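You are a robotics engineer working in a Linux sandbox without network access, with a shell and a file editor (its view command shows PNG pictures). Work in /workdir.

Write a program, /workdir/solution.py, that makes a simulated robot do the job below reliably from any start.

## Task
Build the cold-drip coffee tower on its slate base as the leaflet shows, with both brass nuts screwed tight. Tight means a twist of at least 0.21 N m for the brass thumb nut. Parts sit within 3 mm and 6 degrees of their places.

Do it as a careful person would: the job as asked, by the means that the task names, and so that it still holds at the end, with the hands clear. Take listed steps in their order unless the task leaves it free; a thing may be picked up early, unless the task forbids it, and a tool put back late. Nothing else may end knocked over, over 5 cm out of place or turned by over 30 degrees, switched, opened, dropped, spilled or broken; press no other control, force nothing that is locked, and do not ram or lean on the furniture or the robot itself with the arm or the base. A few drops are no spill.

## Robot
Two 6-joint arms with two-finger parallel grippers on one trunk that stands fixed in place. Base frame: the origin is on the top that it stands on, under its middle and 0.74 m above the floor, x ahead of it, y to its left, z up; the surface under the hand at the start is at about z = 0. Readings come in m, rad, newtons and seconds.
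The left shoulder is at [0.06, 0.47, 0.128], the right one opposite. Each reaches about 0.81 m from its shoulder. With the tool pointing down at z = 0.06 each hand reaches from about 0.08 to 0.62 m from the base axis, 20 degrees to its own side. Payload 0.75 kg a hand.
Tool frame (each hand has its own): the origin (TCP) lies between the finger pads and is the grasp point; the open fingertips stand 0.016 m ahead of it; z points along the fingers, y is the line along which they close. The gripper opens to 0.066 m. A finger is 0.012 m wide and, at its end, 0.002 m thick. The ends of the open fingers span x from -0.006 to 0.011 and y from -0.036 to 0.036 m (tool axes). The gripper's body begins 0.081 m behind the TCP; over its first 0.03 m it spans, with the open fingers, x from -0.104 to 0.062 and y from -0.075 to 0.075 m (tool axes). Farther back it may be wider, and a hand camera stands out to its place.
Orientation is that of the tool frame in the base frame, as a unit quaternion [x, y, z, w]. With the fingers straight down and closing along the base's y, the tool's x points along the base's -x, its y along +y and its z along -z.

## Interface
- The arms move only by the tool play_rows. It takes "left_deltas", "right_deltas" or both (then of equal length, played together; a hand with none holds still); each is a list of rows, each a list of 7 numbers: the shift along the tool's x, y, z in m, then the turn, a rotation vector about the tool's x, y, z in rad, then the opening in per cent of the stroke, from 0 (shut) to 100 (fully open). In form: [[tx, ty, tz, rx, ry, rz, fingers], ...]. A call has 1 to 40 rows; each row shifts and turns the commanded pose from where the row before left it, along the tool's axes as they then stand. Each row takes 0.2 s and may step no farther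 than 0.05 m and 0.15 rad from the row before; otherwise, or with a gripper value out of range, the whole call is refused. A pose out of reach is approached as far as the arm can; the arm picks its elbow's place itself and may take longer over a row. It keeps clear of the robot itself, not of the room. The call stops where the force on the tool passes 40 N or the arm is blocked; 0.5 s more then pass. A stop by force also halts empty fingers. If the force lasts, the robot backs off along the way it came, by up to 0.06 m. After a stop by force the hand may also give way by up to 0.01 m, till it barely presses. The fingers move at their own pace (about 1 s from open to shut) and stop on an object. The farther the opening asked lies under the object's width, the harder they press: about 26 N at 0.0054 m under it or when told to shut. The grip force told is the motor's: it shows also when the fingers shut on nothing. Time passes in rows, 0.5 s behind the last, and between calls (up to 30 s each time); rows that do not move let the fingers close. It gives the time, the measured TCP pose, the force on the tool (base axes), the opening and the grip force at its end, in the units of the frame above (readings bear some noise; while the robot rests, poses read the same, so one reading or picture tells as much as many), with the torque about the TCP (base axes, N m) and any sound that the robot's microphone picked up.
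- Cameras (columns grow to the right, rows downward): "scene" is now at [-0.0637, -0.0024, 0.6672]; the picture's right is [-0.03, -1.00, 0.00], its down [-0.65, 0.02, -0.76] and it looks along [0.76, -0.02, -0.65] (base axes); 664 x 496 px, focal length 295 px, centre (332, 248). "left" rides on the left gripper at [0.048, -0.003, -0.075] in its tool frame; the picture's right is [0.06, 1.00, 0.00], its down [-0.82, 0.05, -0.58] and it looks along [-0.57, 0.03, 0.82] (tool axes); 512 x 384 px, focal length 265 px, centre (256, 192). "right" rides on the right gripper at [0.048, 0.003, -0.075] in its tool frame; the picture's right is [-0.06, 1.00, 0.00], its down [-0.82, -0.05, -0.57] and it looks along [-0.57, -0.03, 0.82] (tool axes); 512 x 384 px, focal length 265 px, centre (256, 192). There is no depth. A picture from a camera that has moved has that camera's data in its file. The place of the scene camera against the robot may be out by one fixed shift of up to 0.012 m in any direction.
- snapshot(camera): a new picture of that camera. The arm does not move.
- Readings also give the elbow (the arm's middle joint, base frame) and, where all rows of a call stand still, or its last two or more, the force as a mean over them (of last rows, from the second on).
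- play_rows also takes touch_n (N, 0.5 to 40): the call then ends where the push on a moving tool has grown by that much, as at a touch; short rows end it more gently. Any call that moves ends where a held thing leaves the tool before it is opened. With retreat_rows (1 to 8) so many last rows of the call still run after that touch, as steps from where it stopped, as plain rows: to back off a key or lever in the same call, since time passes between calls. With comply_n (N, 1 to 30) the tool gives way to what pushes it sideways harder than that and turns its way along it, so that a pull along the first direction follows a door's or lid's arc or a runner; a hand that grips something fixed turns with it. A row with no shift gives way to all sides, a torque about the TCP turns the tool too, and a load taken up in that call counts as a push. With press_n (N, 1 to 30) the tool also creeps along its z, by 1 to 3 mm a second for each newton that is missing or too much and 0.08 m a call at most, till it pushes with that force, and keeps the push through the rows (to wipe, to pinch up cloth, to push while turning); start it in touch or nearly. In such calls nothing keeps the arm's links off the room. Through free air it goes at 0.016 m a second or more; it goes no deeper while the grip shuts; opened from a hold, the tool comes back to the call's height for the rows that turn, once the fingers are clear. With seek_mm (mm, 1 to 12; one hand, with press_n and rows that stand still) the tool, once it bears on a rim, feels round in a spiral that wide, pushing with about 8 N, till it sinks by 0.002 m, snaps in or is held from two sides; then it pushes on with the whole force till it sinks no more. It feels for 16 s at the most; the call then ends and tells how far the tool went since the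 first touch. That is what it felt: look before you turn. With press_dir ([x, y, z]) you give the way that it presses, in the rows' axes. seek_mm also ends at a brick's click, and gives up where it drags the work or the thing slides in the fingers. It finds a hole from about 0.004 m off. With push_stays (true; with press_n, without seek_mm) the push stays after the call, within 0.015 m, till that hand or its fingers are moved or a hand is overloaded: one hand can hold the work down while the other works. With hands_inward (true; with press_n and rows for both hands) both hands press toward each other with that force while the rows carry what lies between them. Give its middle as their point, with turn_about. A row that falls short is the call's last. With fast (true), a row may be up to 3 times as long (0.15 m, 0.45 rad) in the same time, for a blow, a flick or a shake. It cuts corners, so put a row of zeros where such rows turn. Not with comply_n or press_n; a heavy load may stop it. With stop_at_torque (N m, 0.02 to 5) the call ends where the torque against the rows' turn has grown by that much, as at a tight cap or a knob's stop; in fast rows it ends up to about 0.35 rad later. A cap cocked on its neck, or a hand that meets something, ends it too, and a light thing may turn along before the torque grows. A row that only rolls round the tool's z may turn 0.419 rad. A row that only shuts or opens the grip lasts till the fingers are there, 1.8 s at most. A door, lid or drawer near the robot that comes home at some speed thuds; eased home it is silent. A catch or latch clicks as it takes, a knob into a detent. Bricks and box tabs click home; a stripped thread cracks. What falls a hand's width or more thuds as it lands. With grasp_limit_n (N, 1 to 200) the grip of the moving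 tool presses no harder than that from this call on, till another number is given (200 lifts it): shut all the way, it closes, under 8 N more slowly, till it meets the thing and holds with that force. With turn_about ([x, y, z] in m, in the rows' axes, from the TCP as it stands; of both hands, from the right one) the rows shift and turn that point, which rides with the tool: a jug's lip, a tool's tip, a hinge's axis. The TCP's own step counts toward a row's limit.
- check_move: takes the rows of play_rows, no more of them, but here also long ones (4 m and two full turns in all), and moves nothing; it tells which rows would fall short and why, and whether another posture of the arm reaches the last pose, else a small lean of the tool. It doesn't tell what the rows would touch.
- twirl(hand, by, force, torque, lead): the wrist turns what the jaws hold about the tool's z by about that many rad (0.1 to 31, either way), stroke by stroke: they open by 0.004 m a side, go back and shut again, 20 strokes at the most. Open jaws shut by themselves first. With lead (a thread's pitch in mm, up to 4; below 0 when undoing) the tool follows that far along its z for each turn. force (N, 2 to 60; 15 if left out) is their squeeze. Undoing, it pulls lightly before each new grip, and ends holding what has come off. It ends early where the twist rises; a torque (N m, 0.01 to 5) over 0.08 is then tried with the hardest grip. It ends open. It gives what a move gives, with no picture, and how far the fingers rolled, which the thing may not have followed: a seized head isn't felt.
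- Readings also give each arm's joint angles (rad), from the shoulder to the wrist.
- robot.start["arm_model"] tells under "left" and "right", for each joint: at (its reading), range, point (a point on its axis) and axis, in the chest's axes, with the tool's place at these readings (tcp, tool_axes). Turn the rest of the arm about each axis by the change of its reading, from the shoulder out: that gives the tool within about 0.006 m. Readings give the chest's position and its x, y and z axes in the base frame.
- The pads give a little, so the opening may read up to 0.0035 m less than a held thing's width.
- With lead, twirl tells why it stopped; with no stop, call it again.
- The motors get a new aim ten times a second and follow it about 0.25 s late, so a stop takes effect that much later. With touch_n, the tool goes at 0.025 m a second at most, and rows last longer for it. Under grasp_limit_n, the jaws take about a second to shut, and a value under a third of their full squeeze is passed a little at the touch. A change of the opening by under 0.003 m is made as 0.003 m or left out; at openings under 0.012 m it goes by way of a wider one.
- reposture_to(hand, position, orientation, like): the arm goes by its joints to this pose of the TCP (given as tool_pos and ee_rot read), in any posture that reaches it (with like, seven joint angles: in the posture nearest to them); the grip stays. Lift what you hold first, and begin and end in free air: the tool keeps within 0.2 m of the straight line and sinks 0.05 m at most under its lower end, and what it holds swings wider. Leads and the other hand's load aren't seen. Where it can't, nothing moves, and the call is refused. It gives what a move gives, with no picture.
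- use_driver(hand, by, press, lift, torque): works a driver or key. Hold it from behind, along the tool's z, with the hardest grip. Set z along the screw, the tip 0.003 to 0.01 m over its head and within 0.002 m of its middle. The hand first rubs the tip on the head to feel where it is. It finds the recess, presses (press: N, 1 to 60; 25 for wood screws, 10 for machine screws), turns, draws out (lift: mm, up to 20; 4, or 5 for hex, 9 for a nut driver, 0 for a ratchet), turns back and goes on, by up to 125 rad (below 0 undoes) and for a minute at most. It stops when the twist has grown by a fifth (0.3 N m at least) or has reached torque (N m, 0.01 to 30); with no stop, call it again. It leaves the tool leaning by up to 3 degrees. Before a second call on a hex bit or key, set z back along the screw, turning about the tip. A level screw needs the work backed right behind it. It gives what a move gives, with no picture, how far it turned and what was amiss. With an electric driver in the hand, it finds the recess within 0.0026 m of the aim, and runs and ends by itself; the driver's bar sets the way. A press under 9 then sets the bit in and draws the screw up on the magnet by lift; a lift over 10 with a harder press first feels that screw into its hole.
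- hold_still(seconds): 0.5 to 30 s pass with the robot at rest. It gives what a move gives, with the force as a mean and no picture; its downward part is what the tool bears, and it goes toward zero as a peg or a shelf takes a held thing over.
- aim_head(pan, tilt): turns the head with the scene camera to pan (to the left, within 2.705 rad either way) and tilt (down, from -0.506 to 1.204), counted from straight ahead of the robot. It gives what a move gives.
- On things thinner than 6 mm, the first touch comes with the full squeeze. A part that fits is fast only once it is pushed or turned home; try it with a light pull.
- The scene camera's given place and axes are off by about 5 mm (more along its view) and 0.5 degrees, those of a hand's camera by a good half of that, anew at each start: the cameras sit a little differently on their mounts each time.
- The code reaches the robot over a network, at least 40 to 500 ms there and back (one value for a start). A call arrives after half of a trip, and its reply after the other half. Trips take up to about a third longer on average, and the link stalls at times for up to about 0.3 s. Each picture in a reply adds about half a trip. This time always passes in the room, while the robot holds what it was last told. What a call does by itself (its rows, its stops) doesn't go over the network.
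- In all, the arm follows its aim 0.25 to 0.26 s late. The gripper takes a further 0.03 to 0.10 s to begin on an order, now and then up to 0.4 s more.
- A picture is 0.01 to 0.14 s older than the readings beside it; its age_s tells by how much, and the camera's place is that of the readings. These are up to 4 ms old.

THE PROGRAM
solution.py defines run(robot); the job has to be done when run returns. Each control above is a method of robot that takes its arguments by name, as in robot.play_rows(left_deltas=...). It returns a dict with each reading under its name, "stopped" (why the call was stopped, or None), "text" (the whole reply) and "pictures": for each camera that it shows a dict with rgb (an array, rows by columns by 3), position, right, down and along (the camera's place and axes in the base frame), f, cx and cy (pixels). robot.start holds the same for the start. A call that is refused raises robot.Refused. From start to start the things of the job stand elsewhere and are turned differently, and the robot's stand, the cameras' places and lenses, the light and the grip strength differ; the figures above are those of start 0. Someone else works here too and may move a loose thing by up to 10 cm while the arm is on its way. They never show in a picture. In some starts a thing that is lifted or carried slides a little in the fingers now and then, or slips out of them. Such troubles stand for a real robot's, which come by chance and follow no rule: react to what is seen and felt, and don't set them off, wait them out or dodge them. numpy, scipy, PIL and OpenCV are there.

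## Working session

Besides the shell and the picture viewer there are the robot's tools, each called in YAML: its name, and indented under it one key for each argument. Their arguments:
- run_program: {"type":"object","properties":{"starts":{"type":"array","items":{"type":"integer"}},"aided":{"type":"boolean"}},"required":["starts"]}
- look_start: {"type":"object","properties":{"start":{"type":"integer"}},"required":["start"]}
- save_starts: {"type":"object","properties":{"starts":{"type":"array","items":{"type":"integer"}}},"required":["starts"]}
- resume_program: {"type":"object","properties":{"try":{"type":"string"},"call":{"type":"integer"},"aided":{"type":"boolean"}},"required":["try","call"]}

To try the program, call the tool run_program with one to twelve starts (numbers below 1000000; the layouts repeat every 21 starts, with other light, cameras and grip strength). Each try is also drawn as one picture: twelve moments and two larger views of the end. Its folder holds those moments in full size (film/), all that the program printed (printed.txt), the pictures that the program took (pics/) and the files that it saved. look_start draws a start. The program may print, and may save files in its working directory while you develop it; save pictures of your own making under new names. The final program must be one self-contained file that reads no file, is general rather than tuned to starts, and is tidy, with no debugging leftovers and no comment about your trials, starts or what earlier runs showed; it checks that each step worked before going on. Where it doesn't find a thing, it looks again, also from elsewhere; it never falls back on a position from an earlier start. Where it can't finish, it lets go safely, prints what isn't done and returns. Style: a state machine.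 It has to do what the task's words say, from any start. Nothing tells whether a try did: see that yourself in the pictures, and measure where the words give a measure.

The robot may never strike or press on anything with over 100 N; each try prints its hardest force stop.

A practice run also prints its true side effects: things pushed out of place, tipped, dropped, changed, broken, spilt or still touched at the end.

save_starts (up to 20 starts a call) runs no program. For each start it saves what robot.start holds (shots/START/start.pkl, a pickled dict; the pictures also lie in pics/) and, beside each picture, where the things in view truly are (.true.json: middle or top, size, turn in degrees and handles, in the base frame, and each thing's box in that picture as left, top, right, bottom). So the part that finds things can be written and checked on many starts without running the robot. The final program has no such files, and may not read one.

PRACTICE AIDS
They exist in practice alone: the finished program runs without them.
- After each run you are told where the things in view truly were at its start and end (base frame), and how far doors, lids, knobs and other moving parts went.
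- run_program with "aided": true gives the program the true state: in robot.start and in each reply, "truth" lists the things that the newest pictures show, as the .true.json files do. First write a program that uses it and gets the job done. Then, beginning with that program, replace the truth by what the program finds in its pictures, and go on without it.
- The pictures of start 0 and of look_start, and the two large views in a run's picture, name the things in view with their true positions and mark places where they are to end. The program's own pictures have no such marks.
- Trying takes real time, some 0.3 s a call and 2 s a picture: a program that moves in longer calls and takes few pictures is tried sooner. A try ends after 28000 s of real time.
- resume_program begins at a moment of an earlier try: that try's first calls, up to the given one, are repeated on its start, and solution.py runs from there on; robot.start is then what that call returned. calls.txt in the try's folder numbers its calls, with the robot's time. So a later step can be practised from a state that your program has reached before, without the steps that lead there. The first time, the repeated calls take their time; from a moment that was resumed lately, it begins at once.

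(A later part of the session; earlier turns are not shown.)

```bash
cd /workdir && for f in s1.py top.py ov.py vis.py simc.py; do echo "#### $f"; cat $f; done; ls runs runs/017 runs/017/* | head -80; df -h . | tail -1
```

```text
#### s1.py
import sys; sys.path.insert(0,'/workdir')
from harness import *
import resource
def ap(s,r,kinds):
    for m,t in r: log('found %.2f'%m,say(t), len(s.views))
wrap_(Search,'examine',lambda s,r,k,c,y,t:len(s.views)<4 and log('examined %.2f'%r[0],say(r[1])))
wrap_(Search,'parts',ap)
wrap_(Search,'sweep',lambda s,r,k:log('sweep',k.name,'%.2f'%r[0]))
@guarded
def run(robot):
    t0=time.time(); b=Bench(robot); H.bench=b; watch()
    views=b.survey(); log('surveyed',H.t,time.process_time())
    for t in b.things: log(say(t),'yaw %.1f'%(heading(t.pose[:,0])/DEG),truth_of(t)['yaw'])
    b.spot(views,False); b.spot(views,True); log('missing',[k.name for k in b.missing()],H.t,time.process_time(),'wall',time.time()-t0,'MB',resource.getrusage(0).ru_maxrss/1e3)
    dump(b,'survey'); G=gauge()
    pickle.dump([(t.kind.name,G@t.pose) for t in b.things],open('world.pkl','wb'))
#### top.py
from t4 import *
def top(things,tag='',k=.42):
    m=np.full((int(700*k),int(1300*k),3),255,np.uint8); P=lambda p:np.column_stack([(.65-p[:,1])*1e3*k,(.75-p[:,0])*1e3*k]).astype(np.int32)
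    col={'slate':(90,90,90),'birch':(220,210,160),'china':(200,200,200),'cherry':(170,80,60),'amber':(220,130,0),'glass':(120,200,190),'steel':(130,130,160),'black':(0,0,0),'brass':(190,170,0),'blue':(0,90,255)}
    for sh in SHOULDERS.values():
        for r in (.6,.75): cv2.circle(m,tuple(P(sh[None])[0].tolist()),int(r*1e3*k),(255,190,190))
    for t in things:
        for i,pc in enumerate(t.solid.pieces):
            h=cv2.convexHull(P(carry(t.pose,pc.rings.reshape(-1,3)))); c=col[t.kind.colours.split()[0]]
            if not t.kind.holds and i: cv2.polylines(m,[h],True,(120,110,60))
            else: cv2.fillPoly(m,[h],(255,0,255) if t.kind.name=='funnel' else c)
        if t.kind.round and t.pose[2,2]<.9: q=P(np.array([t.centre,t.centre+t.pose[:3,2]*.05])); cv2.arrowedLine(m,tuple(q[0].tolist()),tuple(q[1].tolist()),(255,0,0),2)
    cv2.putText(m,str(tag),(3,18),0,.6,(0,0,0),2); return m
if __name__=='__main__':
    from sheet import sheet
    sheet([top(world(s).things,s,.3) for s in range(20)],cols=4)
#### ov.py
import sys,glob,cv2
from sheet import sheet
d=glob.glob('runs/%03d_start%s'%(int(sys.argv[1]),sys.argv[2]))[0]
ims=[cv2.imread(d+'/o_%03d.jpg'%i) for i in eval(sys.argv[3])]
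sheet([m[...,::-1] for m in ims if m is not None],cols=int(sys.argv[4]) if len(sys.argv)>4 else 3,scale=float(sys.argv[5]) if len(sys.argv)>5 else 1)
#### vis.py
from aid import *
def draw(v,things,extra=(),zoom=1):
    m=cv2.resize(np.ascontiguousarray(v.rgb),None,fx=zoom,fy=zoom,interpolation=cv2.INTER_CUBIC)
    for (_,b),t in Scene.traces([v],list(things),list(extra)).items():
        for p,bo in zip(np.round((t.pixels+.5)*zoom-.5).astype(int),t.border):
            if 0<=p[0]<m.shape[1] and 0<=p[1]<m.shape[0]: m[p[1],p[0]]=(0,255,0) if bo else (255,0,255)
    return m
#### simc.py
# stochastic arm model for tuning the controller
from sol import *
import pickle
np.set_printoptions(precision=2,suppress=True,linewidth=200)
rng=np.random.default_rng(0); ST=pickle.load(open('/workdir/shots/9/start.pkl','rb'))
class Sim:
    def __init__(s,q):
        s.q=q.copy(); s.C=nudged(link_frames(q)[-1],rng.normal(size=6)*spread(1.2,.2)); s.B=np.array([2.5,14,8,3.5,3.5,3.5])/1e3*rng.uniform(.85,1.15,6); s.n=np.zeros(6); s.rows=0; s.trace=[]
        s.start={**ST,**s.rep()}
    def rep(s): return {'left_joint angles':np.insert(s.q*JOINT_SIGNS['left'],2,0).round(3),'left_tool_pos':(link_frames(s.q)[-1][:3,3]+SHOULDERS['left']).round(4),'left_gripper_width':.066,'stopped':None,'text':''}
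    def play_rows(s,left_deltas):
        for r in left_deltas:
            s.C=s.C@frame(r[:3],turn(r[3:6])); s.rows+=1
            if norm(r[:6])>3e-5: s.n=rng.normal(size=6)*spread(min(.5+40*norm(r[:3]),1.2),.115)
            c=joint_angles(nudged(s.C,s.n)); s.q=np.clip(s.q,c-s.B,c+s.B); s.trace.append(s.q)
        return s.rep()
if __name__=='__main__':
  for name,pose,tip in (('post',polar('left',-40,.66,.13,66,0)@frame(axes=rot_x(.4)),(.08,0,.04)),('nut',polar('left',-40,.65,.24,50,0),(0,0,.02)),('low',polar('left',-20,.5,.04,30,0),(0,0,.01))):
    for rows,trust,ease in ((1,.6,1),(4,.6,1),(8,.6,1),(16,.6,1),(8,.4,1),(8,.8,1),(8,.6,.4),(8,.6,4)):
        M=[]
        for t in range(60):
            q=joint_angles(shifted(pose,UP*.03-SHOULDERS['left'])); a=Arm(Sim(q),'left',Scene()); a.EASE=np.array([4,ease,4,8,8,8])/1e3
            a.glide(pose,5*MM); m=[a.miss(pose,tip)]
            for k in range(4): a.nudge(pose,tip,rows,trust=trust); m.append(a.miss(pose,tip))
            M.append(m)
        M=np.array(M); print(name,'q3 %.2f'%a.angles[2],rows,trust,ease,'lat',np.sqrt((M[...,:2]**2).sum(2).mean(0))*1e3,'z',np.sqrt((M[...,2]**2).mean(0))*1e3,'rot',np.sqrt((M[...,3:]**2).sum(2).mean(0))[-1:]/DEG)
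runs:
002_start1
003_start0
004_start0
005_start0
006_start0
007_start0
007_start7
008_start0
008_start19
009_start1
009_start2
009_start3
009_start4
010_start1
010_start11
010_start12
010_start17
010_start18
010_start2
010_start3
010_start4
010_start5
010_start7
010_start8
010_start9
011_start0
011_start1
011_start2
012_start0
013_start0
013_start1
013_start2
014_start9
015_start9
016_start9
017_start10
017_start16
017_start9
018_start9
019_start9
020_start9
021_start4
021_start9
022_start9
023_start9
024_start9
025_start0
025_start10
025_start12
025_start6
026_start12
026_start13
026_start14
026_start15
026_start16
026_start19
/dev/vda        252G  2.8G   79G   4% /ls: cannot access 'runs/017': No such file or directory
ls: cannot access 'runs/017/*': No such file or directory
```

View /workdir/start0/pics/000_scene.png

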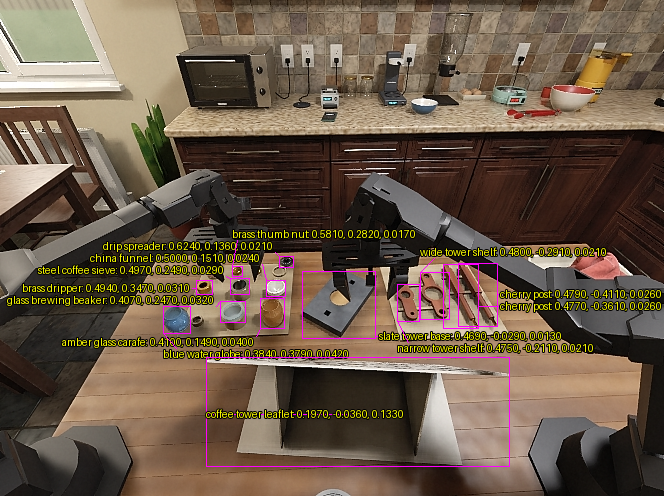

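```bash
cd /workdir && cp -r src /tmp/src_ctx5 && grep -n "sup" runs/017_start9/log.txt | cut -c1-190 | sed -n 1,60p
```

```text
1:   7 fit 2 sup 0.94 len 552
2:   7 fit 2 sup 0.83 len 419 | 0.85 base tilt 0.0 err [-0.  0.  1.] ttilt 0
3:   9 fit 3 sup 0.93 len 553
4:   9 fit 3 sup 0.86 len 624 | 0.88 base tilt 0.0 err [-0.1  0.   1. ] ttilt 0
5:  11 fit 4 sup 0.95 len 553
6:  11 fit 4 sup 0.81 len 2225 | 0.85 base tilt 0.0 err [-0.1  0.1  1. ] ttilt 0
7:  14 fit 5 sup 0.89 len 553
8:  14 fit 5 sup 0.78 len 1259 | 0.83 base tilt 0.0 err [-0.2  0.1  1. ] ttilt 0
9:  16 fit 6 sup 0.93 len 553
10:  16 fit 6 sup 0.77 len 41 | 0.77 base tilt 0.0 err [-0.2  0.1  1. ] ttilt 0
12:  19 fit 7 sup 0.93 len 583
13:  19 fit 7 sup 0.86 len 2037 | 0.92 base tilt 0.0 err [-0.2  0.1  1. ] ttilt 0
14:  21 fit 8 sup 0.91 len 583
15:  21 fit 8 sup 0.86 len 2248 | 0.93 base tilt 0.0 err [-0.2  0.1  1. ] ttilt 0
16:  23 fit 9 sup 0.96 len 583
17:  23 fit 9 sup 0.85 len 1564
21:  27 fit 11 sup 0.85 len 1829
22:  27 fit 11 sup 0.87 len 537 | 0.87 post tilt 89.8 err [-1.7 -0.5  0.6] ttilt 90
23:  29 fit 12 sup 0.88 len 616 | 0.88 post tilt 89.8 err [-1.8 -0.5  0.5] ttilt 90
26:  36 fit 13 sup 0.80 len 661 | 0.80 post tilt 90.4 err [-2.  -0.3  0. ] ttilt 91 grasp [-0.4  0.1  0.6  0.  -0.2  0.1]
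27:  36 fit 13 sup 0.81 len 1365
28:  38 fit 14 sup 0.84 len 644 | 0.84 post tilt 0.9 err [0.9 1.2 1. ] ttilt 1 grasp [-0.7  0.   1.2  0.6 -0.3  0. ]
29:  38 fit 14 sup 0.83 len 774 | 0.78 base tilt 0.0 err [-0.2  0.2  1. ] ttilt 0
30:  40 fit 15 sup 0.83 len 641 | 0.83 post tilt 0.3 err [1.8 0.6 0.5] ttilt 0 grasp [-0.8  0.   1.2  0.8 -0.4 -0.1]
31:  40 fit 15 sup 0.82 len 756 | 0.79 base tilt 0.0 err [-0.2  0.2  1. ] ttilt 0
47:  59 fit 16 sup 0.87 len 1099 | 0.87 base tilt 0.0 err [-0.4  0.4  1. ] ttilt 0
48:  59 fit 16 sup 0.88 len 493 | 0.88 post tilt 0.5 err [0.2 0.4 0.7] ttilt 0
52:  63 fit 18 sup 0.86 len 1736
53:  63 fit 18 sup 0.87 len 528 | 0.87 post tilt 89.8 err [-1.1 -0.4 -0.1] ttilt 90
54:  65 fit 19 sup 0.86 len 624 | 0.86 post tilt 89.8 err [-1.2 -0.4  0. ] ttilt 90
60:  75 fit 20 sup 0.77 len 654 | 0.77 post tilt 89.9 err [-0.   0.1  0.5] ttilt 90 grasp [-0.4  0.   0.3  0.4 -0.1 -0.2]
61:  75 fit 20 sup 0.84 len 1375
62:  77 fit 21 sup 0.86 len 657 | 0.86 post tilt 0.7 err [0.3 1.  0.8] ttilt 1 grasp [-0.3  0.   0.2  0.2 -0.1 -0.1]
63:  77 fit 21 sup 0.85 len 989 | 0.92 base tilt 0.0 err [-0.2  0.2  1. ] ttilt 0
64:  79 fit 22 sup 0.89 len 659 | 0.89 post tilt 0.7 err [0.8 1.5 0. ] ttilt 1 grasp [-0.5 -0.   0.3  0.4 -0.3 -0.1]
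65:  79 fit 22 sup 0.90 len 695 | 0.92 base tilt 0.0 err [-0.1  0.1  1. ] ttilt 0
76:  93 fit 23 sup 0.87 len 1013 | 0.94 base tilt 0.0 err [ 0.2 -0.4  1. ] ttilt 0
77:  93 fit 23 sup 0.91 len 469 | 0.91 post tilt 0.1 err [ 0.3  0.9 -0.4] ttilt 0
81:  98 fit 25 sup 0.92 len 1015 | 0.88 base tilt 0.0 err [ 0.1 -0.2  1. ] ttilt 0
82:  98 fit 25 sup 0.60 len 600 | 0.60 carafe tilt 0.8 err [ 0.2  0.7 -1.3] ttilt 0
83: 100 fit 26 sup 0.59 len 741 | 0.59 carafe tilt 0.9 err [ 0.4  0.7 -1.3] ttilt 0
85: 105 fit 27 sup 0.56 len 814 | 0.56 carafe tilt 1.5 err [ 0.4  0.8 -1.7] ttilt 0 grasp [-0.6 -0.1  0.4 -0.  -0.6  0. ]
86: 105 fit 27 sup 0.90 len 720 | 0.86 base tilt 0.0 err [ 0.1 -0.3  1. ] ttilt 0
87: 107 fit 28 sup 0.60 len 816 | 0.60 carafe tilt 0.1 err [ 0.8  0.6 -1.9] ttilt 1 grasp [-0.4  0.   0.3  0.1 -0.6  0.1]
88: 107 fit 28 sup 0.80 len 2009 | 0.84 base tilt 0.0 err [-0.  -0.2  1. ] ttilt 0
89: 109 fit 29 sup 0.64 len 813 | 0.64 carafe tilt 0.2 err [ 1.2  0.1 -2. ] ttilt 1 grasp [-0.5  0.   0.4  0.1 -0.7 -0. ]
90: 109 fit 29 sup 0.83 len 1821 | 0.83 base tilt 0.0 err [-0.1 -0.2  1. ] ttilt 0
104: 126 fit 30 sup 0.77 len 1899 | 0.90 base tilt 0.0 err [-0.1  0.1  1. ] ttilt 0
105: 126 fit 30 sup 0.68 len 467 | 0.68 carafe tilt 1.3 err [ 1.   0.4 -1.9] ttilt 0
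109: 130 fit 32 sup 0.95 len 553
110: 130 fit 32 sup 0.68 len 512 | 0.68 funnel tilt 0.5 err [ 0.8  0.1 -0.5] ttilt 0
111: 132 fit 33 sup 0.62 len 621 | 0.62 funnel tilt 0.8 err [ 0.8  0.1 -0.5] ttilt 0
116: 141 fit 34 sup 0.55 len 704 | 0.55 funnel tilt 1.9 err [ 1.  -0.8 -1.2] ttilt 0 grasp [ 0.2  0.   0.9  0.7 -1.8  0.5]
117: 141 fit 34 sup 0.85 len 770 | 0.74 base tilt 0.0 err [-0.  0.  1.] ttilt 0
118: 143 fit 35 sup 0.56 len 710 | 0.56 funnel tilt 1.8 err [ 0.5  0.3 -1.1] ttilt 2 grasp [ 0.7  0.2 -0.   1.3 -3.1  0.9]
119: 143 fit 35 sup 0.82 len 2076 | 0.74 base tilt 0.0 err [-0.1 -0.1  1. ] ttilt 0
120: 145 fit 36 sup 0.60 len 701 | 0.60 funnel tilt 0.8 err [ 0.7 -0.6 -1.1] ttilt 3 grasp [ 0.3  0.1  0.7  1.3 -2.1  0.8]
121: 145 fit 36 sup 0.82 len 1920 | 0.91 base tilt 0.0 err [-0.1 -0.1  1. ] ttilt 0
133: 160 fit 37 sup 0.78 len 1861 | 0.89 base tilt 0.0 err [-0.2  0.   1. ] ttilt 0
134: 160 fit 37 sup 0.73 len 492 | 0.73 funnel tilt 0.9 err [ 0.3  0.1 -1.4] ttilt 0
```

```bash
cd /workdir && grep -v nudge runs/024_start9/log.txt | cut -c1-230 | head -50
```

```text
 613 grip 0.0 -> 27.2 force 24.1
 615 (21, 0.05) tool -5.7 w 27.2 true [0.43, -0.042, 0.227] rel -140.0 0 F [-9.3, 5.8, -2.3] T [-0.11, -0.15, 0.17] post [(0, -72.0), (0, 16.0)] base [0.493, -0.021] -162.0
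 617 grip 40.0 -> 40.4 force 0.0
 619 grip 0.0 -> 27.2 force 25.4
 621 (22, 0.08) tool -5.3 w 27.2 true [0.43, -0.041, 0.226] rel 133.0 0 F [-5.4, 4.6, -0.8] T [0.02, -0.11, 0.2] post [(0, -72.0), (0, 16.0)] base [0.493, -0.021] -162.0
 623 grip 40.0 -> 40.0 force 0.1
 625 grip 0.0 -> 27.2 force 25.4
 627 (23, 0.12) tool -5.2 w 27.2 true [0.43, -0.041, 0.226] rel 47.0 0 F [-7.2, 5.8, 0.3] T [0.03, -0.05, 0.18] post [(0, -72.0), (0, 16.0)] base [0.493, -0.021] -162.0
 629 grip 40.0 -> 40.0 force 0.0
 635 grip 0.0 -> 27.2 force 24.5
 637 (24, 0.12) tool -5.5 w 26.8 true [0.431, -0.042, 0.226] rel -35.0 0 F [-8.5, 5.8, 0.8] T [0.0, -0.22, 0.29] post [(0, -72.0), (0, 15.0)] base [0.493, -0.021] -162.0
 638 grip 40.0 -> 40.0 force 0.0
 640 seated tool 81.3 w 40.0 true [0.431, -0.042, 0.226] rel -36.0 0 F [-4.3, 11.8, -2.4] T [-0.09, -0.07, -0.09] post [(0, -72.0), (0, 16.0)] base [0.493, -0.021] -162.0
 640 STATE seated call 640
 647 grip 0.0 -> 27.2 force 25.1
 649   ! play_rows ['stopped in row 5 (left hand): the torque grew by the amount asked; the commanded pose is now the measured one']
 650 ('tight', 0.1, 0.15, False) tool 65.2 w 27.2 true [0.431, -0.042, 0.226] rel -38.0 0 F [0.3, 0.7, 0.2] T [0.04, 0.08, 0.07] post [(0, -72.0), (0, 15.0)] base [0.493, -0.021] -162.0
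 651 grip 40.0 -> 40.4 force 0.1
 652 open tool 65.5 w 40.4 true [0.431, -0.042, 0.226] rel -38.0 0 F [1.4, -3.3, 2.4] T [0.09, 0.12, 0.13] post [(0, -72.0), (0, 16.0)] base [0.493, -0.021] -162.0
 656 grip 0.0 -> 27.2 force 25.1
 658   ! play_rows ['stopped in row 5 (left hand): the torque grew by the amount asked; the commanded pose is now the measured one']
 659 ('tight', 0.1, 0.75, False) tool 13.4 w 27.2 true [0.431, -0.042, 0.226] rel -39.0 0 F [4.6, -4.5, 3.0] T [0.22, 0.05, 0.04] post [(0, -72.0), (0, 15.0)] base [0.493, -0.021] -162.0
 660 grip 40.0 -> 40.0 force 0.1
 661 open tool 13.6 w 40.0 true [0.431, -0.042, 0.226] rel -39.0 0 F [5.3, -5.1, 2.8] T [0.14, 0.04, -0.14] post [(0, -72.0), (0, 16.0)] base [0.493, -0.021] -162.0
 664 grip 0.0 -> 27.2 force 25.0
 666   ! play_rows ['stopped in row 4 (left hand): the torque grew by the amount asked; the commanded pose is now the measured one']
 667 ('tight', 0.15, 0.15, False) tool 66.4 w 27.2 true [0.431, -0.042, 0.226] rel -40.0 0 F [0.8, -3.0, 1.0] T [0.05, -0.03, 0.09] post [(0, -72.0), (0, 15.0)] base [0.493, -0.021] -162.0
 668 grip 40.0 -> 40.4 force 0.1
 669 open tool 66.5 w 40.4 true [0.431, -0.042, 0.226] rel -40.0 0 F [1.1, -3.6, 1.8] T [0.13, 0.02, 0.07] post [(0, -72.0), (0, 16.0)] base [0.493, -0.021] -162.0
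 672 grip 0.0 -> 27.2 force 25.3
 675 ('tight', 0.15, 0.75, True) tool 0.9 w 27.2 true [0.43, -0.04, 0.226] rel -43.0 0 F [-7.9, 6.1, 0.1] T [0.01, -0.2, 0.38] post [(0, -72.0), (0, 15.0)] base [0.493, -0.021] -162.0
 677 grip 40.0 -> 40.4 force 0.0
 678 open tool 0.7 w 40.4 true [0.431, -0.042, 0.226] rel -42.0 0 F [-1.5, 0.1, -0.8] T [-0.05, -0.06, 0.04] post [(0, -72.0), (0, 16.0)] base [0.493, -0.021] -162.0
 681 grip 0.0 -> 27.2 force 25.3
 683   ! play_rows ['stopped in row 4 (left hand): the torque grew by the amount asked; the commanded pose is now the measured one']
 684 ('tight', 0.2, 0.15, False) tool 66.8 w 27.2 true [0.431, -0.042, 0.226] rel -43.0 0 F [-0.8, 1.2, -0.5] T [-0.07, -0.07, 0.06] post [(0, -72.0), (0, 15.0)] base [0.493, -0.021] -162.0
 685 grip 40.0 -> 40.0 force 0.1
 686 open tool 66.9 w 40.0 true [0.431, -0.042, 0.226] rel -43.0 0 F [-2.7, 6.7, -1.3] T [-0.14, 0.04, -0.12] post [(0, -72.0), (0, 16.0)] base [0.493, -0.021] -162.0
 689 grip 0.0 -> 27.2 force 25.2
 692 ('tight', 0.2, 0.75, True) tool 0.6 w 27.2 true [0.43, -0.04, 0.226] rel -43.0 1 F [-8.5, 5.0, 0.0] T [-0.02, -0.13, 0.45] post [(0, -73.0), (1, 14.0)] base [0.493, -0.021] -162.0
 693 grip 40.0 -> 40.0 force 0.0
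 694 open tool -0.0 w 40.0 true [0.431, -0.042, 0.226] rel -43.0 0 F [-4.4, 3.3, -1.5] T [-0.06, 0.01, 0.08] post [(0, -73.0), (0, 16.0)] base [0.493, -0.021] -162.0
 697 grip 0.0 -> 27.2 force 25.1
 700 ('tight', 0.25, 0.15, True) tool 52.7 w 27.2 true [0.431, -0.042, 0.226] rel -44.0 0 F [3.8, -7.5, 1.5] T [0.23, 0.0, 0.27] post [(0, -73.0), (0, 15.0)] base [0.493, -0.021] -162.0
 701 grip 40.0 -> 40.0 force 0.1
 702 open tool 52.2 w 40.0 true [0.431, -0.042, 0.226] rel -45.0 0 F [4.3, -7.2, 1.1] T [0.04, 0.07, 0.03] post [(0, -73.0), (0, 16.0)] base [0.493, -0.021] -162.0
 705 grip 0.0 -> 27.2 force 24.5
 707   ! play_rows ['stopped in row 16 (left hand): the torque grew by the amount asked; the commanded pose is now the measured one']
 708 ('tight', 0.25, 0.75, False) tool 2.6 w 27.2 true [0.43, -0.04, 0.226] rel -45.0 0 F [6.3, -6.6, 3.0] T [0.22, -0.01, -0.05] post [(0, -73.0), (0, 15.0)] base [0.493, -0.021] -162.0
 709 grip 40.0 -> 40.0 force 0.1
```

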